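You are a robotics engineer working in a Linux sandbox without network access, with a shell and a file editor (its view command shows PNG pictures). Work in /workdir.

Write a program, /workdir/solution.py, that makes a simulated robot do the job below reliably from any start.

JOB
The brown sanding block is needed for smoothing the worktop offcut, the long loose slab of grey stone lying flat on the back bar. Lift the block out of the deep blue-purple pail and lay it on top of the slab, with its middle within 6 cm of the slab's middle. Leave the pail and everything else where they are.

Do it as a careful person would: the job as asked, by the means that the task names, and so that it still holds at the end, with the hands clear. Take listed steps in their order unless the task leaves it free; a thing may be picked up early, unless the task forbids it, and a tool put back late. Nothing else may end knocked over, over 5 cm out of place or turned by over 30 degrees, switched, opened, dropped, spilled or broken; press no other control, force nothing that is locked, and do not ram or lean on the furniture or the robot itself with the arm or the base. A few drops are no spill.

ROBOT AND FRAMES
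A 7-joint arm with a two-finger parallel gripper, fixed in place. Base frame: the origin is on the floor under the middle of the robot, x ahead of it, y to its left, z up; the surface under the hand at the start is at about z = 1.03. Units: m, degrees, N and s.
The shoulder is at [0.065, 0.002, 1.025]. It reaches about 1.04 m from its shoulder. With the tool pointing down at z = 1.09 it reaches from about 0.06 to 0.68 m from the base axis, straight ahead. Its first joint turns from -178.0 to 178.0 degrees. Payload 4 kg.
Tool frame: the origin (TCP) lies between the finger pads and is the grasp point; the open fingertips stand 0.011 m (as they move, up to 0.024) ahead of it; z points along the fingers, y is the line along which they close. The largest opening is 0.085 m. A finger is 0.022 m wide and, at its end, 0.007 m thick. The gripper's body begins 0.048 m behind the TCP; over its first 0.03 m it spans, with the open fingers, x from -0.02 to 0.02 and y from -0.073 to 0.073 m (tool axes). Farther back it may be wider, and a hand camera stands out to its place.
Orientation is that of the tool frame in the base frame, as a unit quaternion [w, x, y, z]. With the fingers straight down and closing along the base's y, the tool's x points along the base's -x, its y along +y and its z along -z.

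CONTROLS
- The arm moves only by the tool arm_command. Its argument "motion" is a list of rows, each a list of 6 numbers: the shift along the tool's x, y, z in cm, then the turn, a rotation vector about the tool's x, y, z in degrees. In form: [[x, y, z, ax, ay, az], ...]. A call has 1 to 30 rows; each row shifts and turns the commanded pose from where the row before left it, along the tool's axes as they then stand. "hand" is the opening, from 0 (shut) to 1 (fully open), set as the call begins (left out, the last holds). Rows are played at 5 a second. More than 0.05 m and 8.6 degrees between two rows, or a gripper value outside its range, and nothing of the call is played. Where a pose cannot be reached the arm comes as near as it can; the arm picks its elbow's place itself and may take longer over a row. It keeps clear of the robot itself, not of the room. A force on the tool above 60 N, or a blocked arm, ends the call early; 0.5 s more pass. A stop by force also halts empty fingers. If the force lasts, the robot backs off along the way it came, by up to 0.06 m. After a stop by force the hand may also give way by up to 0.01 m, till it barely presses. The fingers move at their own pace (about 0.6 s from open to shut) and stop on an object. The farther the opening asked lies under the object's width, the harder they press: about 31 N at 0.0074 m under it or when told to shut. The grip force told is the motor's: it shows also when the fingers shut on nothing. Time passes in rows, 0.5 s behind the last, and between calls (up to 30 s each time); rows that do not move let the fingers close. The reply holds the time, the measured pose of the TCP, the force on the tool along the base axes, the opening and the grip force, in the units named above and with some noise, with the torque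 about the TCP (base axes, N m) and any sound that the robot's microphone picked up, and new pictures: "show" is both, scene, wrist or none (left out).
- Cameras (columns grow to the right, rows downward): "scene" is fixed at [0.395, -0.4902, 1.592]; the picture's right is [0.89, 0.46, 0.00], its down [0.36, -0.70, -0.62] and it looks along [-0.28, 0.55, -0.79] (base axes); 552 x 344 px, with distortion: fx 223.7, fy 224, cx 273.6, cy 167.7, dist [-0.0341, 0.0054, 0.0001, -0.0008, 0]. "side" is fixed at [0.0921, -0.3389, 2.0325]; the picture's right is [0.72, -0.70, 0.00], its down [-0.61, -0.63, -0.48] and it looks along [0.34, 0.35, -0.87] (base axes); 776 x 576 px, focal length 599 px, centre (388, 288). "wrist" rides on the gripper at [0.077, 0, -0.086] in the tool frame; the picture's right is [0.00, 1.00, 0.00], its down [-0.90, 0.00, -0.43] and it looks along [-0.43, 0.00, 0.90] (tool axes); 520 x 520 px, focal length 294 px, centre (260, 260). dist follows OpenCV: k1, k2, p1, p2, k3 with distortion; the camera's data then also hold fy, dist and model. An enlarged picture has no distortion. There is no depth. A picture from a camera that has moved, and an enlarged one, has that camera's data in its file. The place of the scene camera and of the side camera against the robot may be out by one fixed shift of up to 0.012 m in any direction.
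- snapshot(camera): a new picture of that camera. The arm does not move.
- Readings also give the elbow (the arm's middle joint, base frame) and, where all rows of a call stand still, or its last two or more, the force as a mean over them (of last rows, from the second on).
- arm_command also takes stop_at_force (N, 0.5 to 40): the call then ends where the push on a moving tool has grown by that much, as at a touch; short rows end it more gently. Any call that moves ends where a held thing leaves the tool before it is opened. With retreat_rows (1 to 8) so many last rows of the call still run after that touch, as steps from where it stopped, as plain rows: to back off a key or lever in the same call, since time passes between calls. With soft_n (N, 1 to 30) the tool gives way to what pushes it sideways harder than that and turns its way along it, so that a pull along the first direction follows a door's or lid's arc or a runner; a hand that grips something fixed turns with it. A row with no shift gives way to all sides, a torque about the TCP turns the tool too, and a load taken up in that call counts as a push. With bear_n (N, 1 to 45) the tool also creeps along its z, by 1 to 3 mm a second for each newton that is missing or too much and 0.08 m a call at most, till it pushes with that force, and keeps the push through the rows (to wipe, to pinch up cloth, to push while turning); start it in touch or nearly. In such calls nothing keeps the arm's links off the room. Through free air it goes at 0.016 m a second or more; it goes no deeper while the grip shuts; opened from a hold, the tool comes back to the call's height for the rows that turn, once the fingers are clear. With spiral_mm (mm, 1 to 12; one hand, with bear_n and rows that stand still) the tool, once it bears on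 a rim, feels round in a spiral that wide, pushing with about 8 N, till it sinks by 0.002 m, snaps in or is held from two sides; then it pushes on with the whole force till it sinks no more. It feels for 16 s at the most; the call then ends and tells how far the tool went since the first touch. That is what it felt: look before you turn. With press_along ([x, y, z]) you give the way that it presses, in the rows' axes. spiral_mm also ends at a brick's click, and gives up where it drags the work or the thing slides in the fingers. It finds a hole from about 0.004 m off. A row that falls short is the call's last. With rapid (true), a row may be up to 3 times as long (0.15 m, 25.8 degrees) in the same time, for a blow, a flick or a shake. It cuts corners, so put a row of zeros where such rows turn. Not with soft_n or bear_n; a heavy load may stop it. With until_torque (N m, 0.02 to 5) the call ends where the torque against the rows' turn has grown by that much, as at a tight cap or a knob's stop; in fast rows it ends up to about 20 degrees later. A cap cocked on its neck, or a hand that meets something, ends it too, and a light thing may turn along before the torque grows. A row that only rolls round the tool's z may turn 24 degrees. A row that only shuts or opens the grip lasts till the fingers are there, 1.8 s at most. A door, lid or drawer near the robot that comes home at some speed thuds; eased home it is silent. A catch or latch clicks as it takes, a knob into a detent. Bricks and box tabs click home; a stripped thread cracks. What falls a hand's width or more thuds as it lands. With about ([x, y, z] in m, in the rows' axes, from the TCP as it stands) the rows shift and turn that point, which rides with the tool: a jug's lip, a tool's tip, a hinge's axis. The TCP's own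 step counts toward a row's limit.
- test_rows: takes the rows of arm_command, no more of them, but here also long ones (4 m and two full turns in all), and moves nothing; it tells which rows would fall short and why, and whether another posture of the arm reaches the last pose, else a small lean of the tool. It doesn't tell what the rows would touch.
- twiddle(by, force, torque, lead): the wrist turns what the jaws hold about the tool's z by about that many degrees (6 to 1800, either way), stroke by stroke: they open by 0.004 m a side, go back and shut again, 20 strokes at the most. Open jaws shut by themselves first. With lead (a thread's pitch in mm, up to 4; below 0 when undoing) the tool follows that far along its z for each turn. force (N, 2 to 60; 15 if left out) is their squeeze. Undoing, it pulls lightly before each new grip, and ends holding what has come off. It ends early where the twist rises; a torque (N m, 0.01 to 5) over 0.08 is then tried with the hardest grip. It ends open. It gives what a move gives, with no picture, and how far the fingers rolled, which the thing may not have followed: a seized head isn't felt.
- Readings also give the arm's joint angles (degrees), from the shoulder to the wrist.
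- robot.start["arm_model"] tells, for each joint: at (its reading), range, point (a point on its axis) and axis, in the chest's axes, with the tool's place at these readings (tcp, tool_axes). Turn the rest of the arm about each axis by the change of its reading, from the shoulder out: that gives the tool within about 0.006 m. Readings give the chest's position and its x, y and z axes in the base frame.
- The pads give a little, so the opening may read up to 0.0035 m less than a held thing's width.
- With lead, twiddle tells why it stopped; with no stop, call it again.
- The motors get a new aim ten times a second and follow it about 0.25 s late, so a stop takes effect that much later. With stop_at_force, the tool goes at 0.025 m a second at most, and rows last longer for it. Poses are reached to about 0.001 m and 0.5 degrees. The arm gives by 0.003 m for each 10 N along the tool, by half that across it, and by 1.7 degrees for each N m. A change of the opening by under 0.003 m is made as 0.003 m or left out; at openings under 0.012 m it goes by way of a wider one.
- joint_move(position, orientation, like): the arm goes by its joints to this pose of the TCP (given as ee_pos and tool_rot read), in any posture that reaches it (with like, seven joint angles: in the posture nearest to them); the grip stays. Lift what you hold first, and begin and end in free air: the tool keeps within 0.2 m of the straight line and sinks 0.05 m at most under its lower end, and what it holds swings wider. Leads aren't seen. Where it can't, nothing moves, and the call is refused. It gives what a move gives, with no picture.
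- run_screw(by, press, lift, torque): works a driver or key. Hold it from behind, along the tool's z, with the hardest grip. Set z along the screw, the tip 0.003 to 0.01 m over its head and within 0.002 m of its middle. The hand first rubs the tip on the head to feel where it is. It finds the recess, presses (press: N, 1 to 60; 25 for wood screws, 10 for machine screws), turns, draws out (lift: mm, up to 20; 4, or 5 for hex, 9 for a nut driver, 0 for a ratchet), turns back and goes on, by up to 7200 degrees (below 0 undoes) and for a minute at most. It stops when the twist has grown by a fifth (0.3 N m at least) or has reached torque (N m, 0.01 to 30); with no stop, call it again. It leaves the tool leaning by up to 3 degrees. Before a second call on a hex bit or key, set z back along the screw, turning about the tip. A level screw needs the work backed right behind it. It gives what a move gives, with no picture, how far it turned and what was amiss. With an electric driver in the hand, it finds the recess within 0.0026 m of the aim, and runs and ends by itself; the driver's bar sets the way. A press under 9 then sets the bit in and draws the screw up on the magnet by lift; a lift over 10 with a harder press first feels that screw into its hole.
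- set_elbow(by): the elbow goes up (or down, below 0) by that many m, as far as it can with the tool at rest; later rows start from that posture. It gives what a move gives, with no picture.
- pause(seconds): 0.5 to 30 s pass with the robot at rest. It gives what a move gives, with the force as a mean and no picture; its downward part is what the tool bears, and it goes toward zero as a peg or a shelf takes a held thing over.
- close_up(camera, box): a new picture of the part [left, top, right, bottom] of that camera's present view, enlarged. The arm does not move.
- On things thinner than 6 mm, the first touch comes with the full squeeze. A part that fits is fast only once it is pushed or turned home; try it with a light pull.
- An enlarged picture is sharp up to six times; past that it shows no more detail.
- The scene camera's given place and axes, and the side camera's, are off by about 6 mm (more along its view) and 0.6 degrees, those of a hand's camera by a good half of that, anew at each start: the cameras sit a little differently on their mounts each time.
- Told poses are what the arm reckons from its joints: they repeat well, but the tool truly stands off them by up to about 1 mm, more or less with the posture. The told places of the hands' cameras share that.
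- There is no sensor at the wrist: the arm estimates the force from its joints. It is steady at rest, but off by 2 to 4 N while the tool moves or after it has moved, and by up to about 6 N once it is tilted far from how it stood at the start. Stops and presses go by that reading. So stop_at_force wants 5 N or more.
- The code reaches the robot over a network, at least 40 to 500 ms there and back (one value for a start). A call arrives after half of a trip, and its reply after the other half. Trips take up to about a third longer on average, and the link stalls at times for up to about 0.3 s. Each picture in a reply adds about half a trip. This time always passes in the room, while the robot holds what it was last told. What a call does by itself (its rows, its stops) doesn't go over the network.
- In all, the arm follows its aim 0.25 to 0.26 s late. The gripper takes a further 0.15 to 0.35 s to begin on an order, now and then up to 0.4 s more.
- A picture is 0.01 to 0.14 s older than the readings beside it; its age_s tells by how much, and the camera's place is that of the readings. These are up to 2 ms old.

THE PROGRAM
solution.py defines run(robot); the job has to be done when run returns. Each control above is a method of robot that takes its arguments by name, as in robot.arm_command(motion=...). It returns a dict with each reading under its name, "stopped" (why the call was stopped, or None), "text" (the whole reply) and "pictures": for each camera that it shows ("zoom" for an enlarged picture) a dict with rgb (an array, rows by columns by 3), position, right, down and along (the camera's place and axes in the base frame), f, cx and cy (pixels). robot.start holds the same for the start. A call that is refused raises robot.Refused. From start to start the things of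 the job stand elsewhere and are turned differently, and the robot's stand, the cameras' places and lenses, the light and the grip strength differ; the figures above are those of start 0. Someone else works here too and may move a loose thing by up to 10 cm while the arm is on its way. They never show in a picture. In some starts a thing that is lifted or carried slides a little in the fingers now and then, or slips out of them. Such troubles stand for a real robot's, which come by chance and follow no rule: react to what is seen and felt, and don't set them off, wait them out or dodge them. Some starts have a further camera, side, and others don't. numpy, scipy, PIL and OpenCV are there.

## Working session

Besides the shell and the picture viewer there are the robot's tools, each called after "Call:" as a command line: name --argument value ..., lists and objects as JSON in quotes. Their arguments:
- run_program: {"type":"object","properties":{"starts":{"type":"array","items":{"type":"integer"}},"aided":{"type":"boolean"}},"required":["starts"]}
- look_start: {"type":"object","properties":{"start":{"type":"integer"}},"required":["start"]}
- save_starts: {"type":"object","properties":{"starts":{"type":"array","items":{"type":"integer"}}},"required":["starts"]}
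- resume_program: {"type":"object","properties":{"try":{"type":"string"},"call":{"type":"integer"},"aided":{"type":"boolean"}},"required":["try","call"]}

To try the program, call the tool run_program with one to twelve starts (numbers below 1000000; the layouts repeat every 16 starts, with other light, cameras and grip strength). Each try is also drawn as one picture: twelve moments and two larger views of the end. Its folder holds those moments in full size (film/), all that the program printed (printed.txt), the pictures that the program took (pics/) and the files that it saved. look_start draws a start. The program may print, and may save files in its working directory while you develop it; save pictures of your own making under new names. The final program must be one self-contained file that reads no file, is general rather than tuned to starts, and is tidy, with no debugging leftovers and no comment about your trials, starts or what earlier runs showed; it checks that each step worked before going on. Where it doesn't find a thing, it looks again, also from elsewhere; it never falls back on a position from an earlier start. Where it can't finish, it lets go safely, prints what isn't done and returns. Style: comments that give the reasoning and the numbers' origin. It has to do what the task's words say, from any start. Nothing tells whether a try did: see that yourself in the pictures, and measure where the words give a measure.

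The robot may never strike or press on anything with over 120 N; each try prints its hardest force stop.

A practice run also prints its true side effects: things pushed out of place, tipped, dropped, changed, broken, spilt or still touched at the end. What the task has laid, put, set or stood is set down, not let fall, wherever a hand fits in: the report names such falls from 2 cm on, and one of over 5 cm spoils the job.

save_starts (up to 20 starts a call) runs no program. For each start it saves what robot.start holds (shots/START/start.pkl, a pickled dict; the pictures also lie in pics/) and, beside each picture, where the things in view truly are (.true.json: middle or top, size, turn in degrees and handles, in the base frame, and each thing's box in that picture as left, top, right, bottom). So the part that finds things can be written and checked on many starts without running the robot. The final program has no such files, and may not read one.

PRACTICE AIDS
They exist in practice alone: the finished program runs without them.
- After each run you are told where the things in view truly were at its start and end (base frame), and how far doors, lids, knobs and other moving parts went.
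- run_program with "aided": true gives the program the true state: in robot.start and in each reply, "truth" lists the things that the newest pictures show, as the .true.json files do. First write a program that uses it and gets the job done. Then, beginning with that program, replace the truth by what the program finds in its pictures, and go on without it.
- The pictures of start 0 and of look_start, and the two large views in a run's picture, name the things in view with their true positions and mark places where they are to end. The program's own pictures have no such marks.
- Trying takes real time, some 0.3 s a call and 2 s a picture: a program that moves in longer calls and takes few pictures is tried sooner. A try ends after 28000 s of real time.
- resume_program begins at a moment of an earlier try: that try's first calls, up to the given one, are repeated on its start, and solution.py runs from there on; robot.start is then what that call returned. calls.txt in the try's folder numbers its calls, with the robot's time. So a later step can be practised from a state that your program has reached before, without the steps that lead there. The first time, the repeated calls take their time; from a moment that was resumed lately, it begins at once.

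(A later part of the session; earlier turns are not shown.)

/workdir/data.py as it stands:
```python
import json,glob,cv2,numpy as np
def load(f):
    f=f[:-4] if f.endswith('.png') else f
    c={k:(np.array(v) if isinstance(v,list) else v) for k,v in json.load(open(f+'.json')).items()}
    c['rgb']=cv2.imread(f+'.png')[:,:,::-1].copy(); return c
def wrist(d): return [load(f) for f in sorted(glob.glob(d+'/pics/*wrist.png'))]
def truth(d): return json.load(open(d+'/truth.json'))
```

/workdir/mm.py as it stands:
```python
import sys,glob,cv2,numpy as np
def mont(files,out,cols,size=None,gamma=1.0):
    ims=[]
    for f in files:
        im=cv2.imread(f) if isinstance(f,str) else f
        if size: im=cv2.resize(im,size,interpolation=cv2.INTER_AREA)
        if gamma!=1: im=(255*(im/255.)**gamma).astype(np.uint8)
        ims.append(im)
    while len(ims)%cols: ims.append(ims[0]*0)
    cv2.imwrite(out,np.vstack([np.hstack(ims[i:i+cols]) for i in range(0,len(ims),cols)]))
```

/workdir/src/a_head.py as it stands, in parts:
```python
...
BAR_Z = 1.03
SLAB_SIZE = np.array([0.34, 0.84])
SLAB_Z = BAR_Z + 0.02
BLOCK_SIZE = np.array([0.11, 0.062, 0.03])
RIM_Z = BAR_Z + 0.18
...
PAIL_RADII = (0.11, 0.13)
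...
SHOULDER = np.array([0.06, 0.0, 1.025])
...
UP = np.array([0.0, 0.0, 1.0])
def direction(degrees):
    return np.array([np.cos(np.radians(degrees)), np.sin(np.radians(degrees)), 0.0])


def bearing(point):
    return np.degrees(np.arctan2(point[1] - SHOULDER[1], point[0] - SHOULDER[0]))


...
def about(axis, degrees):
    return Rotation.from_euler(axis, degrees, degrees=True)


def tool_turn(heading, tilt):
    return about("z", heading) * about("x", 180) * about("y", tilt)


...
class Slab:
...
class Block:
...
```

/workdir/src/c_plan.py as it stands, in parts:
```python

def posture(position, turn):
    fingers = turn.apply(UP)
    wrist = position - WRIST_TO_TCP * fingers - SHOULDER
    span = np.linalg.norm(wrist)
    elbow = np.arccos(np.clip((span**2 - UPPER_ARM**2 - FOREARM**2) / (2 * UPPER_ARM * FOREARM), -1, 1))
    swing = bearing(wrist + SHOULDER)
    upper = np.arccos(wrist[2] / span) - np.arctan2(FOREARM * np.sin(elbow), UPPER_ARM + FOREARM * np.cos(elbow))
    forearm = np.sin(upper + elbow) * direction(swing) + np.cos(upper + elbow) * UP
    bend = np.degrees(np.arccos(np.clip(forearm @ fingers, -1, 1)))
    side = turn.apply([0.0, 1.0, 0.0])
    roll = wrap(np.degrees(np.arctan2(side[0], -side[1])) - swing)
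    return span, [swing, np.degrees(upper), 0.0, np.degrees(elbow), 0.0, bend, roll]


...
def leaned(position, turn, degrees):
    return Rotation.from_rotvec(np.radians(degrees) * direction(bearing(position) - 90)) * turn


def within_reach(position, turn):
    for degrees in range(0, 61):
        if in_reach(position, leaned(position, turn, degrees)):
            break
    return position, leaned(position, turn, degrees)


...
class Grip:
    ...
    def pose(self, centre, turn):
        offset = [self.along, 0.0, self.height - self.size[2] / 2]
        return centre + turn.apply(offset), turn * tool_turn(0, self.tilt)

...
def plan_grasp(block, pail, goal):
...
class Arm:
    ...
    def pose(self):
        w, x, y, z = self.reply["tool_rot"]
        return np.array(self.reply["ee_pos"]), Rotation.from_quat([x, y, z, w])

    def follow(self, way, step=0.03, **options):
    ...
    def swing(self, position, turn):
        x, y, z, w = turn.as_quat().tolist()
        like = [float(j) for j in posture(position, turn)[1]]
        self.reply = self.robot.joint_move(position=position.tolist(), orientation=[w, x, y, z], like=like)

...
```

Call:
run_program --starts '[0,12,9]' --aided true

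```text
start 0: the program ran to its end; ended at 30 s after 19 calls; force stops 0; side effects: none; picture: runs/005_start0/film.png
truly, at the start (base frame, m): sanding block middle [0.459, -0.33, 1.049], turned 0.0 degrees; worktop offcut middle [0.504, 0.295, 1.04], turned 3.0 degrees; purple pail middle [0.459, -0.33, 1.12], turned 0.0 degrees; tape roll middle [0.679, -0.27, 1.056], turned 0.0 degrees
truly, at the end (base frame, m): sanding block middle [0.459, -0.33, 1.049], turned 0.0 degrees; worktop offcut middle [0.504, 0.295, 1.04], turned 3.0 degrees; purple pail middle [0.459, -0.33, 1.12], turned 0.0 degrees; tape roll middle [0.679, -0.27, 1.056], turned 0.0 degrees
[87.6, -23.9, 39.2, 68.2, 36.5, 109.1, 150.2]
(55, 0.4, 1.44, 45) refused 0
(55, 0.4, 1.44, 45) refused 1
(55, 0.4, 1.44, 45) refused 2
(55, 0.5, 1.38, 35) ok 0 10.6 [55.5, 10.4, 1.0, 41.2, -0.3, 93.3, 0.4] [55. 10.  0. 41.  0. 93.  0.]
(55, 0.4, 1.44, 45) refused 0
(55, 0.4, 1.44, 45) refused 1
(55, 0.4, 1.44, 45) refused 2
(50, 0.66, 1.3, 50) ok 0 13.9 [50.8, 16.2, 1.7, 60.8, -1.2, 53.3, 0.8] [50. 16.  0. 61.  0. 53.  0.]
(55, 0.4, 1.44, 45) refused 0
(55, 0.4, 1.44, 45) refused 1
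(55, 0.4, 1.44, 45) refused 2
(-30, 0.5, 1.36, 25) ok 0 18.7 [-30.2, 20.3, 0.4, 25.1, -0.6, 109.6, 0.3] [-30.  20.   0.  25.   0. 110.   0.]
(60, 0.5, 1.38, 35) ok 0 23.5 [56.9, 10.7, -4.9, 40.8, 2.0, 93.7, -0.8] [60. 10.  0. 41.  0. 93.  0.]
(15, 0.3, 1.43, 35) ok 0 26.4 [14.8, -10.5, 0.1, 49.4, 0.0, 105.8, 0.2] [ 15. -10.   0.  49.   0. 106.  -0.]
(-30, 0.55, 1.3, 25) ok 0 29.3 [-29.2, 20.8, 2.5, 38.2, -1.7, 96.0, 1.0] [-30.  21.   0.  38.   0.  96.  -0.]
(55, 0.4, 1.44, 45) refused 0
(55, 0.4, 1.44, 45) refused 1
(55, 0.4, 1.44, 45) refused 2

start 12: the program ran to its end; ended at 27 s after 19 calls; force stops 0; side effects: none; picture: runs/005_start12/film.png
truly, at the start (base frame, m): sanding block middle [0.59, -0.072, 1.049], turned 0.0 degrees; worktop offcut middle [0.682, 0.508, 1.04], turned 1.0 degrees; purple pail middle [0.59, -0.072, 1.12], turned 0.0 degrees
truly, at the end (base frame, m): sanding block middle [0.59, -0.072, 1.049], turned 0.0 degrees; worktop offcut middle [0.682, 0.508, 1.04], turned 1.0 degrees; purple pail middle [0.59, -0.072, 1.12], turned 0.0 degrees
[43.9, 2.6, 0.1, 55.5, -0.1, 97.3, 136.0]
(55, 0.4, 1.44, 45) refused 0
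(55, 0.4, 1.44, 45) refused 1
(55, 0.4, 1.44, 45) refused 2
(55, 0.5, 1.38, 35) ok 0 9.3 [56.0, 10.4, 2.2, 41.3, -1.2, 93.5, 0.9] [55. 10.  0. 41.  0. 93.  0.]
(55, 0.4, 1.44, 45) refused 0
(55, 0.4, 1.44, 45) refused 1
(55, 0.4, 1.44, 45) refused 2
(50, 0.66, 1.3, 50) ok 0 12.3 [49.0, 16.3, -1.1, 60.6, 0.0, 53.3, 0.2] [50. 16.  0. 61.  0. 53.  0.]
(55, 0.4, 1.44, 45) refused 0
(55, 0.4, 1.44, 45) refused 1
(55, 0.4, 1.44, 45) refused 2
(-30, 0.5, 1.36, 25) ok 0 16.7 [-29.8, 19.9, 1.1, 25.6, -0.8, 109.3, 0.6] [-30.  20.   0.  25.   0. 110.   0.]
(60, 0.5, 1.38, 35) ok 0 21.4 [57.4, 10.6, -4.0, 41.0, 1.4, 93.6, -0.7] [60. 10.  0. 41.  0. 93.  0.]
(15, 0.3, 1.43, 35) ok 0 24.1 [14.7, -10.5, 0.3, 49.6, -0.4, 105.7, 0.3] [ 15. -10.   0.  49.   0. 106.  -0.]
(-30, 0.55, 1.3, 25) ok 0 26.9 [-28.9, 20.9, 2.9, 37.8, -1.6, 96.3, 1.1] [-30.  21.   0.  38.   0.  96.  -0.]
(55, 0.4, 1.44, 45) refused 0
(55, 0.4, 1.44, 45) refused 1
(55, 0.4, 1.44, 45) refused 2

start 9: the program ran to its end; ended at 30 s after 19 calls; force stops 0; side effects: none; picture: runs/005_start9/film.png
truly, at the start (base frame, m): sanding block middle [0.482, -0.23, 1.049], turned 0.0 degrees; worktop offcut middle [0.58, 0.342, 1.04], turned -5.0 degrees; purple pail middle [0.482, -0.23, 1.12], turned 0.0 degrees; tape roll middle [0.702, -0.17, 1.056], turned 0.0 degrees
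truly, at the end (base frame, m): sanding block middle [0.482, -0.23, 1.049], turned 0.0 degrees; worktop offcut middle [0.58, 0.342, 1.04], turned -5.0 degrees; purple pail middle [0.482, -0.23, 1.12], turned 0.0 degrees; tape roll middle [0.702, -0.17, 1.056], turned 0.0 degrees
[-14.1, -10.3, 17.4, 66.7, 6.5, 98.2, -145.7]
(55, 0.4, 1.44, 45) refused 0
(55, 0.4, 1.44, 45) refused 1
(55, 0.4, 1.44, 45) refused 2
(55, 0.5, 1.38, 35) ok 0 10.5 [54.1, 10.6, -0.8, 40.9, -0.2, 93.7, 0.2] [55. 10.  0. 41.  0. 93.  0.]
(55, 0.4, 1.44, 45) refused 0
(55, 0.4, 1.44, 45) refused 1
(55, 0.4, 1.44, 45) refused 2
(50, 0.66, 1.3, 50) ok 0 14.0 [50.0, 16.1, 0.2, 61.0, 0.1, 53.0, 0.1] [50. 16.  0. 61.  0. 53.  0.]
(55, 0.4, 1.44, 45) refused 0
(55, 0.4, 1.44, 45) refused 1
(55, 0.4, 1.44, 45) refused 2
(-30, 0.5, 1.36, 25) ok 0 19.0 [-30.4, 20.3, 0.0, 25.0, -0.5, 109.8, 0.4] [-30.  20.   0.  25.   0. 110.   0.]
(60, 0.5, 1.38, 35) ok 0 23.8 [57.5, 10.7, -3.6, 40.9, 1.1, 93.6, -0.5] [60. 10.  0. 41.  0. 93.  0.]
(15, 0.3, 1.43, 35) ok 0 26.7 [14.7, -10.4, 0.1, 49.2, -0.2, 106.1, 0.6] [ 15. -10.   0.  49.   0. 106.  -0.]
(-30, 0.55, 1.3, 25) ok 0 29.7 [-29.3, 21.1, 1.9, 37.6, -1.1, 96.5, 0.4] [-30.  21.   0.  38.   0.  96.  -0.]
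(55, 0.4, 1.44, 45) refused 0
(55, 0.4, 1.44, 45) refused 1
(55, 0.4, 1.44, 45) refused 2
```

```bash
cd /workdir/src; cat > b_see.py <<'E'


class View:
    def __init__(self, picture, holding=False):
        self.rgb = picture["rgb"]
        self.origin = np.array(picture["position"])
        self.axes = np.array([picture["right"], picture["down"], picture["along"]])
        self.focal = picture["f"]
        self.middle = np.array([picture["cx"], picture["cy"]])
        self.log = np.log(cv2.GaussianBlur(self.rgb.astype(np.float32), (0, 0), 0.8) + 8.0)
        rows, columns = np.indices(self.rgb.shape[:2])
        aside, below = np.abs(columns - self.middle[0]) / self.focal, (rows - self.middle[1]) / self.focal
        self.free = ~((below > 0.6) | ((aside > 0.28) & (below > 0.1) & (aside < 0.46 + 1.2 * below)))
        if holding:
            self.free &= ~((below > -0.55) & (aside < 0.48))

    def project(self, points):
        local = (points - self.origin) @ self.axes.T
        return self.middle + self.focal * local[..., :2] / np.maximum(local[..., 2:], 1e-3)

    def on_level(self, pixels, z):
        rays = (np.asarray(pixels) - self.middle) / self.focal @ self.axes[:2] + self.axes[2]
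        return self.origin + rays * (z - self.origin[2]) / np.minimum(rays[..., 2:], -1e-3)

    def sample(self, image, pixels):
        pixels = pixels.astype(np.float32)
        return cv2.remap(image.astype(np.float32), pixels[..., 0], pixels[..., 1], cv2.INTER_LINEAR)


def grown(mask, radius):
    disc = cv2.getStructuringElement(cv2.MORPH_ELLIPSE, (2 * abs(radius) + 1,) * 2)
    change = cv2.dilate if radius > 0 else cv2.erode
    return change(mask.astype(np.uint8), disc, borderType=cv2.BORDER_CONSTANT, borderValue=0) > 0


def outlines(mask, least_area):
    found, _ = cv2.findContours(mask.astype(np.uint8), cv2.RETR_EXTERNAL, cv2.CHAIN_APPROX_NONE)
    return [line[:, 0] for line in found if cv2.contourArea(line) > least_area]


def pail_outline(view, pail):
    ring = np.array([direction(a) for a in range(0, 360, 6)])
    points = np.vstack([np.r_[pail, z] + radius * ring for z, radius in zip((BAR_Z, RIM_Z), PAIL_RADII)])
    return cv2.convexHull(np.clip(view.project(points), -1e4, 1e4).astype(np.float32))[:, 0]


def filled(view, polygon):
    return cv2.fillPoly(np.zeros(view.free.shape, np.uint8), [np.round(polygon).astype(np.int32)], 1) > 0


def pail_colour(view):
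    red, green, blue = np.moveaxis(cv2.GaussianBlur(view.log, (0, 0), 1.0), -1, 0)
    return ((blue - green > 0.3) & (green < np.log(55)) & (red - green > -0.12)) | (blue - green > 0.9)


def find_pail(view):
    colour = pail_colour(view) & view.free
    levels = np.linspace(BAR_Z, RIM_Z, 10)
    radii = np.interp(levels, (BAR_Z, RIM_Z), PAIL_RADII)
    clear = grown(view.free, -4)
    best, best_share = None, 0.0
    for line in outlines(grown(grown(colour, 2), -2), 4000):
        line = line[clear[line[:, 1], line[:, 0]]]
        if len(line) < 100:
            continue
        rays = np.array([view.on_level(line, z)[:, :2] for z in levels])

        def misses(centre):
            return (np.linalg.norm(rays - centre, axis=-1) - radii[:, None]).min(0)

        middle = rays[-3].mean(0)
        guesses = [middle + [x, y] for x in np.linspace(-0.12, 0.12, 13) for y in np.linspace(-0.12, 0.12, 13)]
        guess = min(guesses, key=lambda c: np.minimum(np.abs(misses(c)), 0.02).sum())
        centre = least_squares(misses, guess, loss="cauchy", f_scale=0.002).x
        on_edge = np.abs(misses(centre)) < 0.004
        outline = pail_outline(view, centre)
        share = on_edge.sum() / cv2.arcLength(outline, True)
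        if share > best_share and colour[filled(view, outline) & view.free].mean() > 0.6:
            best, best_share = centre, share
    return best, best_share


CELL = 0.004


def slab_scores(views, usable, around, yaw, half_span):
    half = np.round(SLAB_SIZE / 2 / CELL).astype(int)
    xs, ys = (np.arange(-n, n + 1) * CELL for n in half + np.round(np.array(half_span) / CELL).astype(int))
    flat = np.stack(np.meshgrid(xs, ys, [0.0], indexing="ij"), -1)[:, :, 0]
    points = np.r_[around, SLAB_Z] + flat @ about("z", yaw).as_matrix().T
    edges, looks = np.zeros((2,) + flat.shape[:2], np.float32), np.zeros(flat.shape[:2], np.float32)
    for view, mask in zip(views, usable):
        pixels = view.project(points)
        image, seen = view.sample(view.log, pixels), view.sample(mask, pixels) > 0.99
        looks += seen
        for axis, stretch in enumerate(((15, 1), (1, 15))):
            step = cv2.blur(np.gradient(image, axis=axis) * seen[..., None], stretch)
            edges[axis] += np.clip((np.abs(step).max(-1) - 0.012) / 0.02, 0, 1) * seen
    edges /= np.maximum(looks, 1)
    wide = [cv2.dilate(edges[0], np.ones((3, 1))), cv2.dilate(edges[1], np.ones((1, 3)))]
    along = cv2.blur(wide[0], (2 * half[1] - 5, 1))
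    across = cv2.blur(wide[1], (1, 2 * half[0] - 5))
    within = cv2.blur(edges[0] + edges[1], (2 * half[1] - 15, 2 * half[0] - 15))

    def shifted(image, x, y):
        return image[half[0] + x:image.shape[0] - half[0] + x, half[1] + y:image.shape[1] - half[1] + y]

    sides = np.array([shifted(along, -half[0], 0), shifted(along, half[0], 0),
                      shifted(across, 0, -half[1]), shifted(across, 0, half[1])])
    return shifted(points, 0, 0)[..., :2], sides.mean(0) - 3 * shifted(within, 0, 0), sides


def find_slab(views, pail):
    usable = [grown(view.free & ~filled(view, pail_outline(view, pail)), -4) for view in views]
    peaks = []
    for yaw in np.arange(-30.0, 30.1, 1.5):
        centres, score, sides = slab_scores(views, usable, np.array([0.55, 0.3]), yaw, (0.5, 0.75))
        peaks.append((centres, score, sides, yaw))
    centres, score, sides, yaw = max(peaks, key=lambda p: p[1].max())
    at = np.unravel_index(score.argmax(), score.shape)
    rival = max(s[np.linalg.norm(c - centres[at], axis=-1) > 0.04].max() for c, s, _, _ in peaks)
    return Slab(centres[at], yaw), score[at], rival, sides[:, at[0], at[1]]
E
cd ..; cat > t_slab.py <<'E'
import sys,time
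exec(open('src/a_head.py').read()+open('src/b_see.py').read())
from data import *
np.set_printoptions(precision=3,suppress=True)
for n in (0,1,2,3,5,6,7,8,9,10,11,12):
    d=f'runs/003_start{n}'; V=[View(c) for c in wrist(d)]; T=truth(d)
    P=np.array(T['purple pail']['centre'][:2]); S=T['worktop offcut']
    s=''
    for v in V[1:]:
        p,sh=find_pail(v); s+=f' {(p-P)*1000 if p is not None else None} {sh:.2f} |' if p is None else f' {np.round((p-P)*1000)} {sh:.2f} |'
    print(n,'pail',s)
    t=time.time(); sl,sc,rv,sd=find_slab(V[1:5],P)
    print('    slab',np.round((sl.centre-S['centre'][:2])*1000),round((sl.yaw-S['yaw']+90)%180-90,1),f'{sc:.2f} {rv:.2f}',sd,f'{time.time()-t:.1f}s')
E
python3 t_slab.py
```

```text
0 pail  None 0.00 | None 0.00 | None 0.00 | [2. 1.] 0.45 | [42. -7.] 0.23 |
    slab [ 2. -5.] 0.0 0.57 0.19 [0.999 1.    0.974 0.941] 5.6s
1 pail  [-9. -0.] 0.19 | None 0.00 | None 0.00 | [-3. -2.] 0.50 | [-9. -1.] 0.46 |
    slab [-4. -0.] 0.0 0.65 0.26 [0.98  0.938 1.    0.96 ] 5.7s
2 pail  [-13.  -1.] 0.24 | None 0.00 | None 0.00 | [1. 1.] 0.25 | [-11.  -2.] 0.40 |
    slab [ -7. -14.] 0.0 0.59 0.22 [1.    0.816 0.913 0.844] 5.6s
3 pail  [-2. -4.] 0.27 | None 0.00 | None 0.00 | [-4. -4.] 0.44 | [-2. -3.] 0.47 |
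    slab [ 3. -3.] 0.0 0.71 0.29 [0.988 0.913 0.952 0.863] 5.3s
5 pail  [ 2. -9.] 0.23 | None 0.00 | None 0.00 | [-2. -3.] 0.83 | [ 1. -6.] 0.41 |
    slab [ 4. -1.] 0.0 0.46 0.26 [0.935 0.741 0.881 0.896] 5.3s
6 pail  [7. 0.] 0.34 | None 0.00 | None 0.00 | [7. 2.] 0.51 | [3. 4.] 0.50 |
    slab [ 6. 11.] -0.5 0.54 0.20 [0.931 0.943 0.956 0.702] 5.7s
7 pail  [ 1. -1.] 0.31 | None 0.00 | None 0.00 | [3. 1.] 0.59 | [ 1. -0.] 0.47 |
    slab [-4.  1.] 1.5 0.61 0.25 [1.    0.924 0.983 0.867] 5.1s
8 pail  [-5. -4.] 0.19 | None 0.00 | None 0.00 | [ 3. -1.] 0.25 | [-7. -1.] 0.46 |
    slab [ 2. -8.] -0.5 0.57 0.20 [0.977 0.956 1.    0.84 ] 5.2s
9 pail  None 0.00 | None 0.00 | None 0.00 | [-1. -4.] 0.72 | [-2. -4.] 0.39 |
    slab [ 1. -4.] 0.5 0.64 0.36 [0.999 0.755 0.996 0.929] 5.5s
10 pail  [-1. -3.] 0.23 | None 0.00 | None 0.00 | [ -2. -18.] 0.25 | [ 1. -4.] 0.48 |
    slab [8. 0.] 0.0 0.66 0.36 [1.    0.906 0.917 0.908] 5.2s
11 pail  [-18.   7.] 0.10 | None 0.00 | None 0.00 | [ 2. -4.] 0.44 | [-5. -5.] 0.42 |
    slab [ 5. -3.] 0.0 0.61 0.20 [0.992 0.994 0.998 0.947] 5.2s
12 pail  [3. 1.] 0.34 | None 0.00 | None 0.00 | [5. 4.] 0.49 | [2. 5.] 0.50 |
    slab [-4.  4.] -1.0 0.63 0.30 [1.    0.962 0.966 0.892] 5.5s
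```

```bash
cd /workdir; cat > t_p.py <<'E'
exec(open('src/a_head.py').read()+open('src/b_see.py').read())
from data import *; from mm import mont
ims=[]
for n in (0,2,8,10,11):
    d=f'runs/003_start{n}'; V=[View(c) for c in wrist(d)]
    for v in (V[4],V[5]):
        L=cv2.GaussianBlur(v.log,(0,0),1.0)
        f=np.clip((L[...,2]-L[...,1])*200+30,0,255).astype(np.uint8)
        g=np.clip((L[...,0]-L[...,1])*300+128,0,255).astype(np.uint8)
        im=v.rgb[:,:,::-1].copy(); m=pail_colour(v); im[m^grown(m,-1)]=(0,255,0); im[v.free^grown(v.free,-1)]=(0,0,255)
        ims+= [im,cv2.cvtColor(f,cv2.COLOR_GRAY2BGR),cv2.cvtColor(g,cv2.COLOR_GRAY2BGR)]
mont(ims,'my/a.png',6,(310,310))
E
python3 t_p.py
```

```text
(no output)
```

View /workdir/my/a.png

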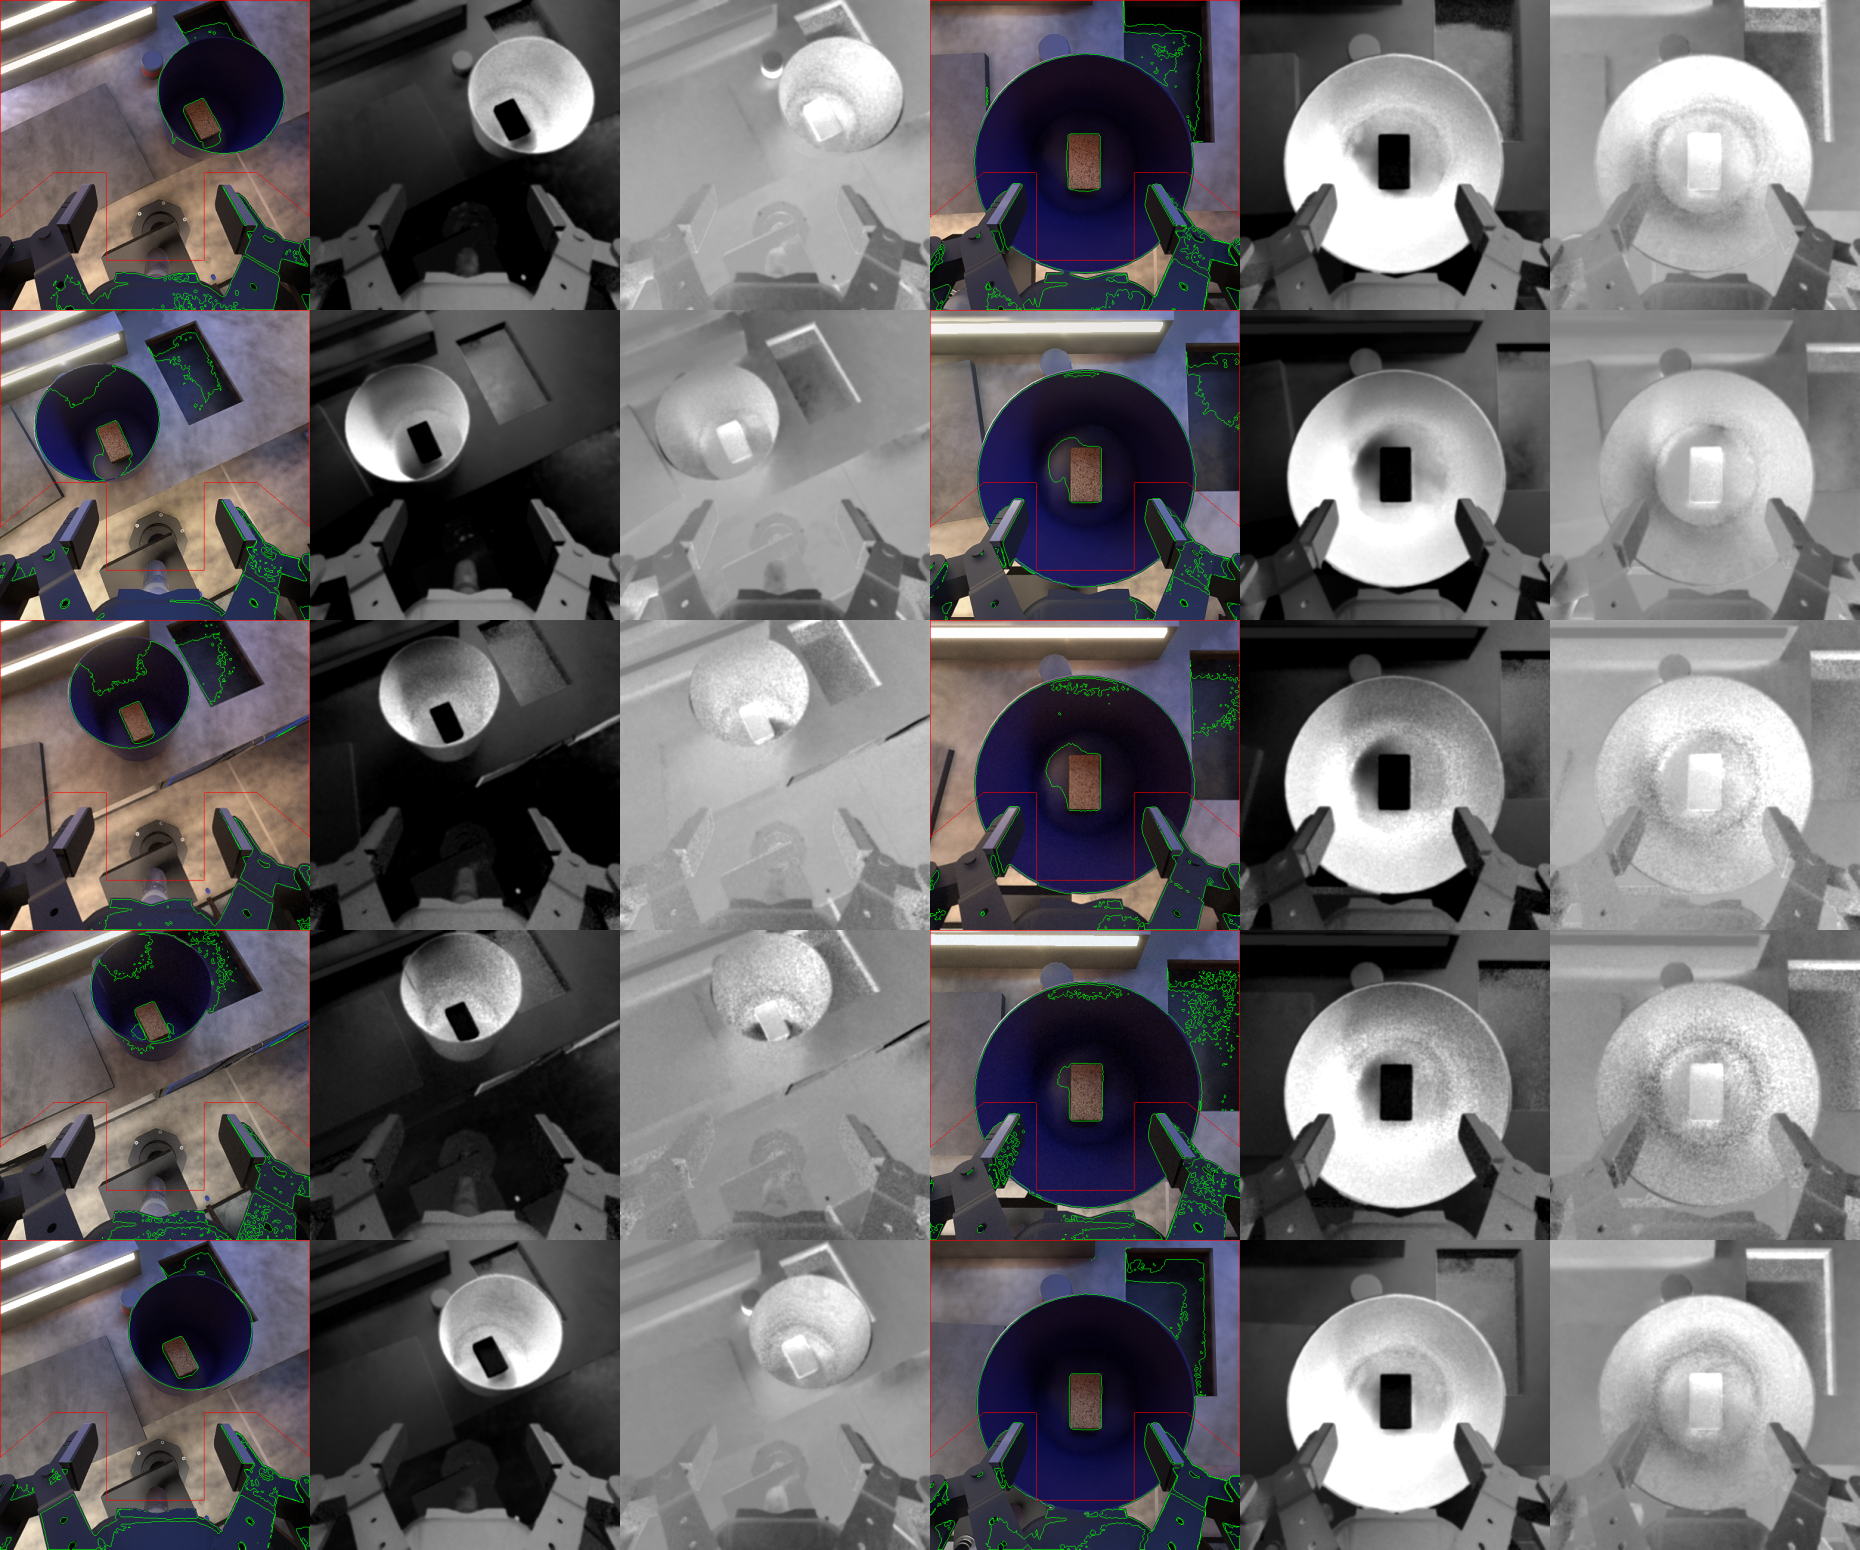

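```bash
cd /workdir/src; python3 - <<'E'
s=open('b_see.py').read()
a=s.index('def pail_colour'); b=s.index('CELL = 0.004')
s=s[:a]+'''def find_pail(view):
    cell, span = 0.003, 190
    steps = np.arange(-span, span + 1) * cell
    below = view.on_level(view.middle - [0, 0.2 * view.focal], RIM_Z)
    points = below + np.stack(np.meshgrid(steps, steps, [0.0], indexing="ij"), -1)[:, :, 0]
    pixels = view.project(points)
    purple = view.sample(view.log @ np.float32([0.4, -1.4, 1.0]), pixels)
    purple[view.sample(view.free, pixels) < 0.99] = np.nan
    border = int(PAIL_RADII[1] / cell) + 4

    def at(radius, angle):
        x, y = np.round(radius / cell * direction(angle)[:2]).astype(int) + border
        return purple[x:x + len(steps) - 2 * border, y:y + len(steps) - 2 * border]

    angles = range(0, 360, 5)
    rise = sum(np.nan_to_num(np.clip((at(PAIL_RADII[1] - 0.005, a) - at(PAIL_RADII[1] + 0.006, a)) / 0.25, -1, 1))
               for a in angles) / len(angles)
    return points[border:-border, border:-border][rise >= rise.max() - 0.03].mean(0)[:2], rise.max()


'''+s[b:]
open('b_see.py','w').write(s)
E
cd ..; sed -e '/find_slab/d' -e "/'    slab'/d" t_slab.py > t_pail.py; python3 t_pail.py
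cd src; cat > dev_drop.py <<'E'


def ring(az,r,z,tilt):
    return SHOULDER*[1,1,0]+r*direction(az)+z*UP, tool_turn(az,tilt)
def run(robot):
    import json
    arm=Arm(robot); T={t['name']:t for t in robot.start['truth']}; log=[]
    def snap(tag):
        r=robot.snapshot(camera='wrist'); T.update({t['name']:t for t in r['truth']}); log.append((tag,dict(T),arm.reply['finger_gap']))
        json.dump(log,open('log.json','w')); b=T['sanding block']; print('   snap',tag,b['centre'],b['yaw'],b['tilt'],b['foot_top_z'],b['size'])
    p,R=arm.pose
    arm.follow([(np.r_[p[:2],1.33],leaned(p,R,25))])
    arm.swing(*ring(-25,.30,1.43,35)); snap('sweep')
    s=T['worktop offcut']; slab=Slab(np.array(s['centre'][:2]),s['yaw']); pail=np.array(T['purple pail']['centre'][:2])
    b=T['sanding block']; c=np.array(b['centre'])
    grip,way,room=plan_grasp(Block(c,about('z',b['yaw']),BLOCK_SIZE),pail,slab.centre)
    arm.swing(*within_reach(np.r_[way[-1][0][:2],1.30],way[-1][1]))
    arm.follow(way[::-1],hand=1); arm.grip(0); arm.follow(way[1:]); p,R=arm.pose
    mode=MODES[round(c[1],3)]
    end=slab.centre+about('z',slab.yaw).apply([0,-0.42*np.sign(np.cos(np.radians(slab.yaw))),0])[:2]
    if mode[0]=='rim': arm.follow([within_reach(p+[0,mode[1],0],R)])
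    if mode[0]=='edge': arm.follow([within_reach(np.r_[end[0],end[1]+mode[1],p[2]],R)])
    if mode[0]=='roll':
        arm.follow([within_reach(np.r_[0.5,end[1]+0.2,p[2]],R)]); arm.follow([(np.r_[0.5,end[1]+0.2,mode[2]],about('x',mode[1])*tool_turn(0,mode[3]))])
    print(arm.reply['stopped'],arm.pose[0]); arm.grip(1); robot.pause(seconds=1); snap('dropped')
    p,R=arm.pose; arm.follow([within_reach(np.r_[p[:2],1.31],tool_turn(0,25))])
    for az in (15,-25): arm.swing(*ring(az,.30,1.43,35)); snap('sweep')
    c=np.array(T['sanding block']['centre'])
    arm.swing(*within_reach(np.r_[c[:2],1.30],tool_turn(bearing(c),25))); snap('hover')
    arm.follow([within_reach(np.r_[c[:2]+[-0.07,0.05],1.28],tool_turn(bearing(c)-10,35))]); snap('hover2')
    json.dump(T,open('truth.json','w'))
MODES={-0.33:('rim',0.11),-0.2:('rim',0.14),-0.089:('edge',-0.012),-0.163:('roll',75,1.14,12),-0.147:('rim',0.125),-0.167:('edge',0.008),-0.183:('rim',0.155),-0.23:('rim',0.10),-0.24:('roll',0,1.2,75),-0.28:('roll',-55,1.25,12)}
E
cat a_head.py c_plan.py dev_drop.py > ../solution.py
```

```text
0 pail  [ -3. 157.] 0.13 | [293. 778.] 0.08 | [  85. 1358.] 0.10 | [-1.  1.] 1.00 | [-4. -2.] 0.52 |
1 pail  [-3.  2.] 0.29 | [252. 635.] 0.08 | [280. 982.] 0.10 | [-4.  3.] 0.94 | [-6. -1.] 0.53 |
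2 pail  [-6.  0.] 0.60 | [152. 468.] 0.09 | [ 149. 1046.] 0.10 | [-9. -1.] 0.81 | [-9. -2.] 0.49 |
3 pail  [-0. -0.] 0.39 | [164. 613.] 0.08 | [ 104. 1098.] 0.09 | [-0. -1.] 0.97 | [ 1. -3.] 0.55 |
5 pail  [ 5. -6.] 0.37 | [204. 569.] 0.09 | [ 310. 1040.] 0.10 | [ 2. -4.] 0.94 | [ 5. -5.] 0.53 |
6 pail  [5. 5.] 0.70 | [202. 567.] 0.07 | [-423. 1193.] 0.09 | [ 6. -1.] 0.87 | [6. 4.] 0.56 |
7 pail  [2. 5.] 0.41 | [167. 632.] 0.08 | [ 158. 1052.] 0.08 | [6. 3.] 0.98 | [5. 0.] 0.56 |
8 pail  [-5.  2.] 0.34 | [128. 672.] 0.06 | [-438. 1313.] 0.13 | [-3.  1.] 0.97 | [-6. -1.] 0.52 |
9 pail  [-24.  85.] 0.19 | [151. 661.] 0.08 | [ 254. 1121.] 0.08 | [-2. -2.] 1.00 | [-2. -3.] 0.56 |
10 pail  [-30. 118.] 0.23 | [127. 694.] 0.08 | [ -37. 1255.] 0.11 | [3. 1.] 0.92 | [ 4. -2.] 0.54 |
11 pail  [-65.  70.] 0.19 | [242. 750.] 0.07 | [-213. 1381.] 0.10 | [-3. -2.] 1.00 | [-5. -2.] 0.50 |
12 pail  [4. 5.] 0.68 | [115. 544.] 0.07 | [234. 962.] 0.09 | [4. 2.] 0.88 | [4. 5.] 0.55 |
```

Call:
run_program --starts '[0,1,2,3,5,7,8,9,10,11]' --aided true

```text
start 0: the program crashed; ended at 2 s after 2 calls; force stops 0; side effects: none; picture: runs/006_start0/film.png
truly, at the start (base frame, m): sanding block middle [0.459, -0.33, 1.049], turned 0.0 degrees; worktop offcut middle [0.504, 0.295, 1.04], turned 3.0 degrees; purple pail middle [0.459, -0.33, 1.12], turned 0.0 degrees; tape roll middle [0.679, -0.27, 1.056], turned 0.0 degrees
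truly, at the end (base frame, m): sanding block middle [0.459, -0.33, 1.049], turned 0.0 degrees; worktop offcut middle [0.504, 0.295, 1.04], turned 3.0 degrees; purple pail middle [0.459, -0.33, 1.12], turned 0.0 degrees
Traceback (most recent call last):
  File "solution.py", line 259, in run
    arm.swing(*ring(-25,.30,1.43,35)); snap('sweep')
    ~~~~~~~~~^^^^^^^^^^^^^^^^^^^^^^^^
  File "solution.py", line 242, in swing
    self.reply = self.robot.joint_move(position=position.tolist(), orientation=[w, x, y, z], like=like)
                 ~~~~~~~~~~~~~~~~~~~~~^^^^^^^^^^^^^^^^^^^^^^^^^^^^^^^^^^^^^^^^^^^^^^^^^^^^^^^^^^^^^^^^^
Refused: it found no way there; nothing moved

start 1: the program ran to its end; ended at 34 s after 20 calls; force stops 0; side effects: sanding block was dropped, not set down; sanding block was let fall 20 cm into its place; picture: runs/006_start1/film.png
truly, at the start (base frame, m): sanding block middle [0.49, -0.2, 1.049], turned 0.0 degrees; worktop offcut middle [0.501, 0.374, 1.04], turned -6.0 degrees
truly, at the end (base frame, m): sanding block middle [0.496, 0.039, 1.065], turned 17.0 degrees; worktop offcut middle [0.501, 0.374, 1.04], turned -6.0 degrees; purple pail middle [0.49, -0.2, 1.12], turned 0.0 degrees; tape roll middle [0.71, -0.14, 1.056], turned 0.0 degrees
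   snap sweep [0.49, -0.2, 1.049] 0.0 0 [1.034, 1.064] [0.11, 0.062, 0.03]
None [ 0.4899 -0.0609  1.2756]
   snap dropped [0.496, 0.039, 1.065] 17.0 0 [1.05, 1.08] [0.11, 0.062, 0.03]
   snap sweep [0.496, 0.039, 1.065] 17.0 0 [1.05, 1.08] [0.11, 0.062, 0.03]
   snap sweep [0.496, 0.039, 1.065] 17.0 0 [1.05, 1.08] [0.11, 0.062, 0.03]
   snap hover [0.496, 0.039, 1.065] 17.0 0 [1.05, 1.08] [0.11, 0.062, 0.03]
   snap hover2 [0.496, 0.039, 1.065] 17.0 0 [1.05, 1.08] [0.11, 0.062, 0.03]

start 2: the program crashed; ended at 2 s after 2 calls; force stops 0; side effects: none; picture: runs/006_start2/film.png
truly, at the start (base frame, m): sanding block middle [0.54, -0.089, 1.049], turned 0.0 degrees; worktop offcut middle [0.556, 0.549, 1.04], turned -171.0 degrees; purple pail middle [0.54, -0.089, 1.12], turned 0.0 degrees
truly, at the end (base frame, m): sanding block middle [0.54, -0.089, 1.049], turned 0.0 degrees; worktop offcut middle [0.556, 0.549, 1.04], turned -171.0 degrees; purple pail middle [0.54, -0.089, 1.12], turned 0.0 degrees
Traceback (most recent call last):
  File "solution.py", line 259, in run
    arm.swing(*ring(-25,.30,1.43,35)); snap('sweep')
    ~~~~~~~~~^^^^^^^^^^^^^^^^^^^^^^^^
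  File "solution.py", line 242, in swing
    self.reply = self.robot.joint_move(position=position.tolist(), orientation=[w, x, y, z], like=like)
                 ~~~~~~~~~~~~~~~~~~~~~^^^^^^^^^^^^^^^^^^^^^^^^^^^^^^^^^^^^^^^^^^^^^^^^^^^^^^^^^^^^^^^^^
Refused: it found no way there; nothing moved

start 3: the program ran to its end; ended at 45 s after 21 calls; force stops 0; side effects: none; picture: runs/006_start3/film.png
truly, at the start (base frame, m): sanding block middle [0.54, -0.163, 1.049], turned 0.0 degrees; worktop offcut middle [0.599, 0.526, 1.04], turned 3.0 degrees; purple pail middle [0.54, -0.163, 1.12], turned 0.0 degrees; tape roll middle [0.76, -0.103, 1.056], turned 0.0 degrees
truly, at the end (base frame, m): sanding block middle [0.518, 0.061, 1.045], turned 3.0 degrees; worktop offcut middle [0.599, 0.526, 1.04], turned 3.0 degrees; purple pail middle [0.54, -0.163, 1.12], turned 0.0 degrees; tape roll middle [0.76, -0.103, 1.056], turned 0.0 degrees
   snap sweep [0.54, -0.163, 1.049] 0.0 0 [1.034, 1.064] [0.11, 0.062, 0.03]
None [0.5005 0.3066 1.1399]
   snap dropped [0.518, 0.061, 1.045] 3.0 0 [1.03, 1.06] [0.11, 0.062, 0.03]
   snap sweep [0.518, 0.061, 1.045] 3.0 0 [1.03, 1.06] [0.11, 0.062, 0.03]
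   snap sweep [0.518, 0.061, 1.045] 3.0 0 [1.03, 1.06] [0.11, 0.062, 0.03]
   snap hover [0.518, 0.061, 1.045] 3.0 0 [1.03, 1.06] [0.11, 0.062, 0.03]
   snap hover2 [0.518, 0.061, 1.045] 3.0 0 [1.03, 1.06] [0.11, 0.062, 0.03]

start 5: the program ran to its end; ended at 35 s after 20 calls; force stops 0; side effects: sanding block was dropped, not set down; sanding block was let fall 19 cm into its place; picture: runs/006_start5/film.png
truly, at the start (base frame, m): sanding block middle [0.49, -0.147, 1.049], turned 0.0 degrees; worktop offcut middle [0.53, 0.453, 1.04], turned 0.0 degrees; purple pail middle [0.49, -0.147, 1.12], turned 0.0 degrees
truly, at the end (base frame, m): sanding block middle [0.498, 0.039, 1.065], turned 23.0 degrees; worktop offcut middle [0.53, 0.453, 1.04], turned 0.0 degrees; purple pail middle [0.49, -0.147, 1.12], turned 0.0 degrees; tape roll middle [0.71, -0.087, 1.056], turned 0.0 degrees
   snap sweep [0.49, -0.147, 1.049] 0.0 0 [1.034, 1.064] [0.11, 0.062, 0.03]
None [ 0.4908 -0.022   1.2748]
   snap dropped [0.498, 0.039, 1.065] 23.0 180 [1.05, 1.08] [0.11, 0.062, 0.03]
   snap sweep [0.498, 0.039, 1.065] 23.0 180 [1.05, 1.08] [0.11, 0.062, 0.03]
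   snap sweep [0.498, 0.039, 1.065] 23.0 180 [1.05, 1.08] [0.11, 0.062, 0.03]
   snap hover [0.498, 0.039, 1.065] 23.0 180 [1.05, 1.08] [0.11, 0.062, 0.03]
   snap hover2 [0.498, 0.039, 1.065] 23.0 180 [1.05, 1.08] [0.11, 0.062, 0.03]

start 7: the program ran to its end; ended at 36 s after 20 calls; force stops 0; side effects: sanding block was dropped, not set down; sanding block was let fall 12 cm into its place; picture: runs/006_start7/film.png
truly, at the start (base frame, m): sanding block middle [0.54, -0.167, 1.049], turned 0.0 degrees; worktop offcut middle [0.607, 0.478, 1.04], turned -3.0 degrees; purple pail middle [0.54, -0.167, 1.12], turned 0.0 degrees; tape roll middle [0.76, -0.107, 1.056], turned 0.0 degrees
truly, at the end (base frame, m): sanding block middle [0.514, -0.194, 1.049], turned -171.0 degrees; worktop offcut middle [0.607, 0.478, 1.04], turned -3.0 degrees; purple pail middle [0.541, -0.166, 1.12], turned 0.0 degrees; tape roll middle [0.76, -0.107, 1.056], turned 0.0 degrees
   snap sweep [0.54, -0.167, 1.049] 0.0 0 [1.034, 1.064] [0.11, 0.062, 0.03]
None [0.5854 0.0668 1.2487]
   snap dropped [0.514, -0.194, 1.049] -171.0 180 [1.034, 1.064] [0.11, 0.062, 0.03]
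   snap sweep [0.514, -0.194, 1.049] -171.0 180 [1.034, 1.064] [0.11, 0.062, 0.03]
   snap sweep [0.514, -0.194, 1.049] -171.0 180 [1.034, 1.064] [0.11, 0.062, 0.03]
   snap hover [0.514, -0.194, 1.049] -171.0 180 [1.034, 1.064] [0.11, 0.062, 0.03]
   snap hover2 [0.514, -0.194, 1.049] -171.0 180 [1.034, 1.064] [0.11, 0.062, 0.03]

start 8: the program crashed; ended at 2 s after 2 calls; force stops 0; side effects: none; picture: runs/006_start8/film.png
truly, at the start (base frame, m): sanding block middle [0.59, -0.183, 1.049], turned 0.0 degrees; worktop offcut middle [0.59, 0.553, 1.04], turned -13.0 degrees; purple pail middle [0.59, -0.183, 1.12], turned 0.0 degrees
truly, at the end (base frame, m): sanding block middle [0.59, -0.183, 1.049], turned 0.0 degrees; worktop offcut middle [0.59, 0.553, 1.04], turned -13.0 degrees
Traceback (most recent call last):
  File "solution.py", line 259, in run
    arm.swing(*ring(-25,.30,1.43,35)); snap('sweep')
    ~~~~~~~~~^^^^^^^^^^^^^^^^^^^^^^^^
  File "solution.py", line 242, in swing
    self.reply = self.robot.joint_move(position=position.tolist(), orientation=[w, x, y, z], like=like)
                 ~~~~~~~~~~~~~~~~~~~~~^^^^^^^^^^^^^^^^^^^^^^^^^^^^^^^^^^^^^^^^^^^^^^^^^^^^^^^^^^^^^^^^^
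Refused: it found no way there; nothing moved

start 9: the program crashed; ended at 2 s after 2 calls; force stops 0; side effects: none; picture: runs/006_start9/film.png
truly, at the start (base frame, m): sanding block middle [0.482, -0.23, 1.049], turned 0.0 degrees; worktop offcut middle [0.58, 0.342, 1.04], turned -5.0 degrees; purple pail middle [0.482, -0.23, 1.12], turned 0.0 degrees; tape roll middle [0.702, -0.17, 1.056], turned 0.0 degrees
truly, at the end (base frame, m): sanding block middle [0.482, -0.23, 1.049], turned 0.0 degrees; worktop offcut middle [0.58, 0.342, 1.04], turned -5.0 degrees; purple pail middle [0.482, -0.23, 1.12], turned 0.0 degrees
Traceback (most recent call last):
  File "solution.py", line 259, in run
    arm.swing(*ring(-25,.30,1.43,35)); snap('sweep')
    ~~~~~~~~~^^^^^^^^^^^^^^^^^^^^^^^^
  File "solution.py", line 242, in swing
    self.reply = self.robot.joint_move(position=position.tolist(), orientation=[w, x, y, z], like=like)
                 ~~~~~~~~~~~~~~~~~~~~~^^^^^^^^^^^^^^^^^^^^^^^^^^^^^^^^^^^^^^^^^^^^^^^^^^^^^^^^^^^^^^^^^
Refused: it found no way there; nothing moved

start 10: the program ran to its end; ended at 42 s after 21 calls; force stops 0; side effects: sanding block was dropped, not set down; sanding block was let fall 11 cm into its place; picture: runs/006_start10/film.png
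truly, at the start (base frame, m): sanding block middle [0.59, -0.24, 1.049], turned 0.0 degrees; worktop offcut middle [0.63, 0.36, 1.04], turned 0.0 degrees; purple pail middle [0.59, -0.24, 1.12], turned 0.0 degrees
truly, at the end (base frame, m): sanding block middle [0.57, 0.086, 1.065], turned -31.0 degrees; worktop offcut middle [0.63, 0.36, 1.04], turned 0.0 degrees; purple pail middle [0.59, -0.24, 1.12], turned 0.0 degrees
   snap sweep [0.59, -0.24, 1.049] 0.0 0 [1.034, 1.064] [0.11, 0.062, 0.03]
None [0.5005 0.1396 1.2005]
   snap dropped [0.57, 0.086, 1.065] -31.0 0 [1.05, 1.08] [0.11, 0.062, 0.03]
   snap sweep [0.57, 0.086, 1.065] -31.0 0 [1.05, 1.08] [0.11, 0.062, 0.03]
   snap sweep [0.57, 0.086, 1.065] -31.0 0 [1.05, 1.08] [0.11, 0.062, 0.03]
   snap hover [0.57, 0.086, 1.065] -31.0 0 [1.05, 1.08] [0.11, 0.062, 0.03]
   snap hover2 [0.57, 0.086, 1.065] -31.0 0 [1.05, 1.08] [0.11, 0.062, 0.03]

start 11: the program crashed; ended at 2 s after 2 calls; force stops 0; side effects: none; picture: runs/006_start11/film.png
truly, at the start (base frame, m): sanding block middle [0.489, -0.28, 1.049], turned 0.0 degrees; worktop offcut middle [0.502, 0.321, 1.04], turned -3.0 degrees
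truly, at the end (base frame, m): sanding block middle [0.489, -0.28, 1.049], turned 0.0 degrees; worktop offcut middle [0.502, 0.321, 1.04], turned -3.0 degrees
Traceback (most recent call last):
  File "solution.py", line 259, in run
    arm.swing(*ring(-25,.30,1.43,35)); snap('sweep')
    ~~~~~~~~~^^^^^^^^^^^^^^^^^^^^^^^^
  File "solution.py", line 242, in swing
    self.reply = self.robot.joint_move(position=position.tolist(), orientation=[w, x, y, z], like=like)
                 ~~~~~~~~~~~~~~~~~~~~~^^^^^^^^^^^^^^^^^^^^^^^^^^^^^^^^^^^^^^^^^^^^^^^^^^^^^^^^^^^^^^^^^
Refused: it found no way there; nothing moved
```

```bash
cd /workdir; python3 -c "
from mm import *
fs=[]
for n in (5,7,1,3): fs+=sorted(glob.glob(f'runs/006_start{n}/pics/*wrist.png'))[3:7]
mont(fs,'my/a.png',4,(480,480),0.8)"; cat runs/006_start7/calls.txt | tr '\n' ';'
```

```text
1 1.6 s arm_command;2 11.1 s joint_move;3 11.2 s snapshot;4 13.4 s joint_move;5 16.4 s arm_command;6 18.3 s arm_command;7 20.8 s arm_command;8 22.9 s arm_command;9 24.5 s arm_command;10 26.1 s pause;11 26.2 s snapshot;12 27.4 s arm_command;13 29.6 s joint_move;14 29.7 s snapshot;15 32.3 s joint_move;16 32.4 s snapshot;17 34.2 s joint_move;18 34.2 s snapshot;19 35.5 s arm_command;20 35.6 s snapshot;
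```

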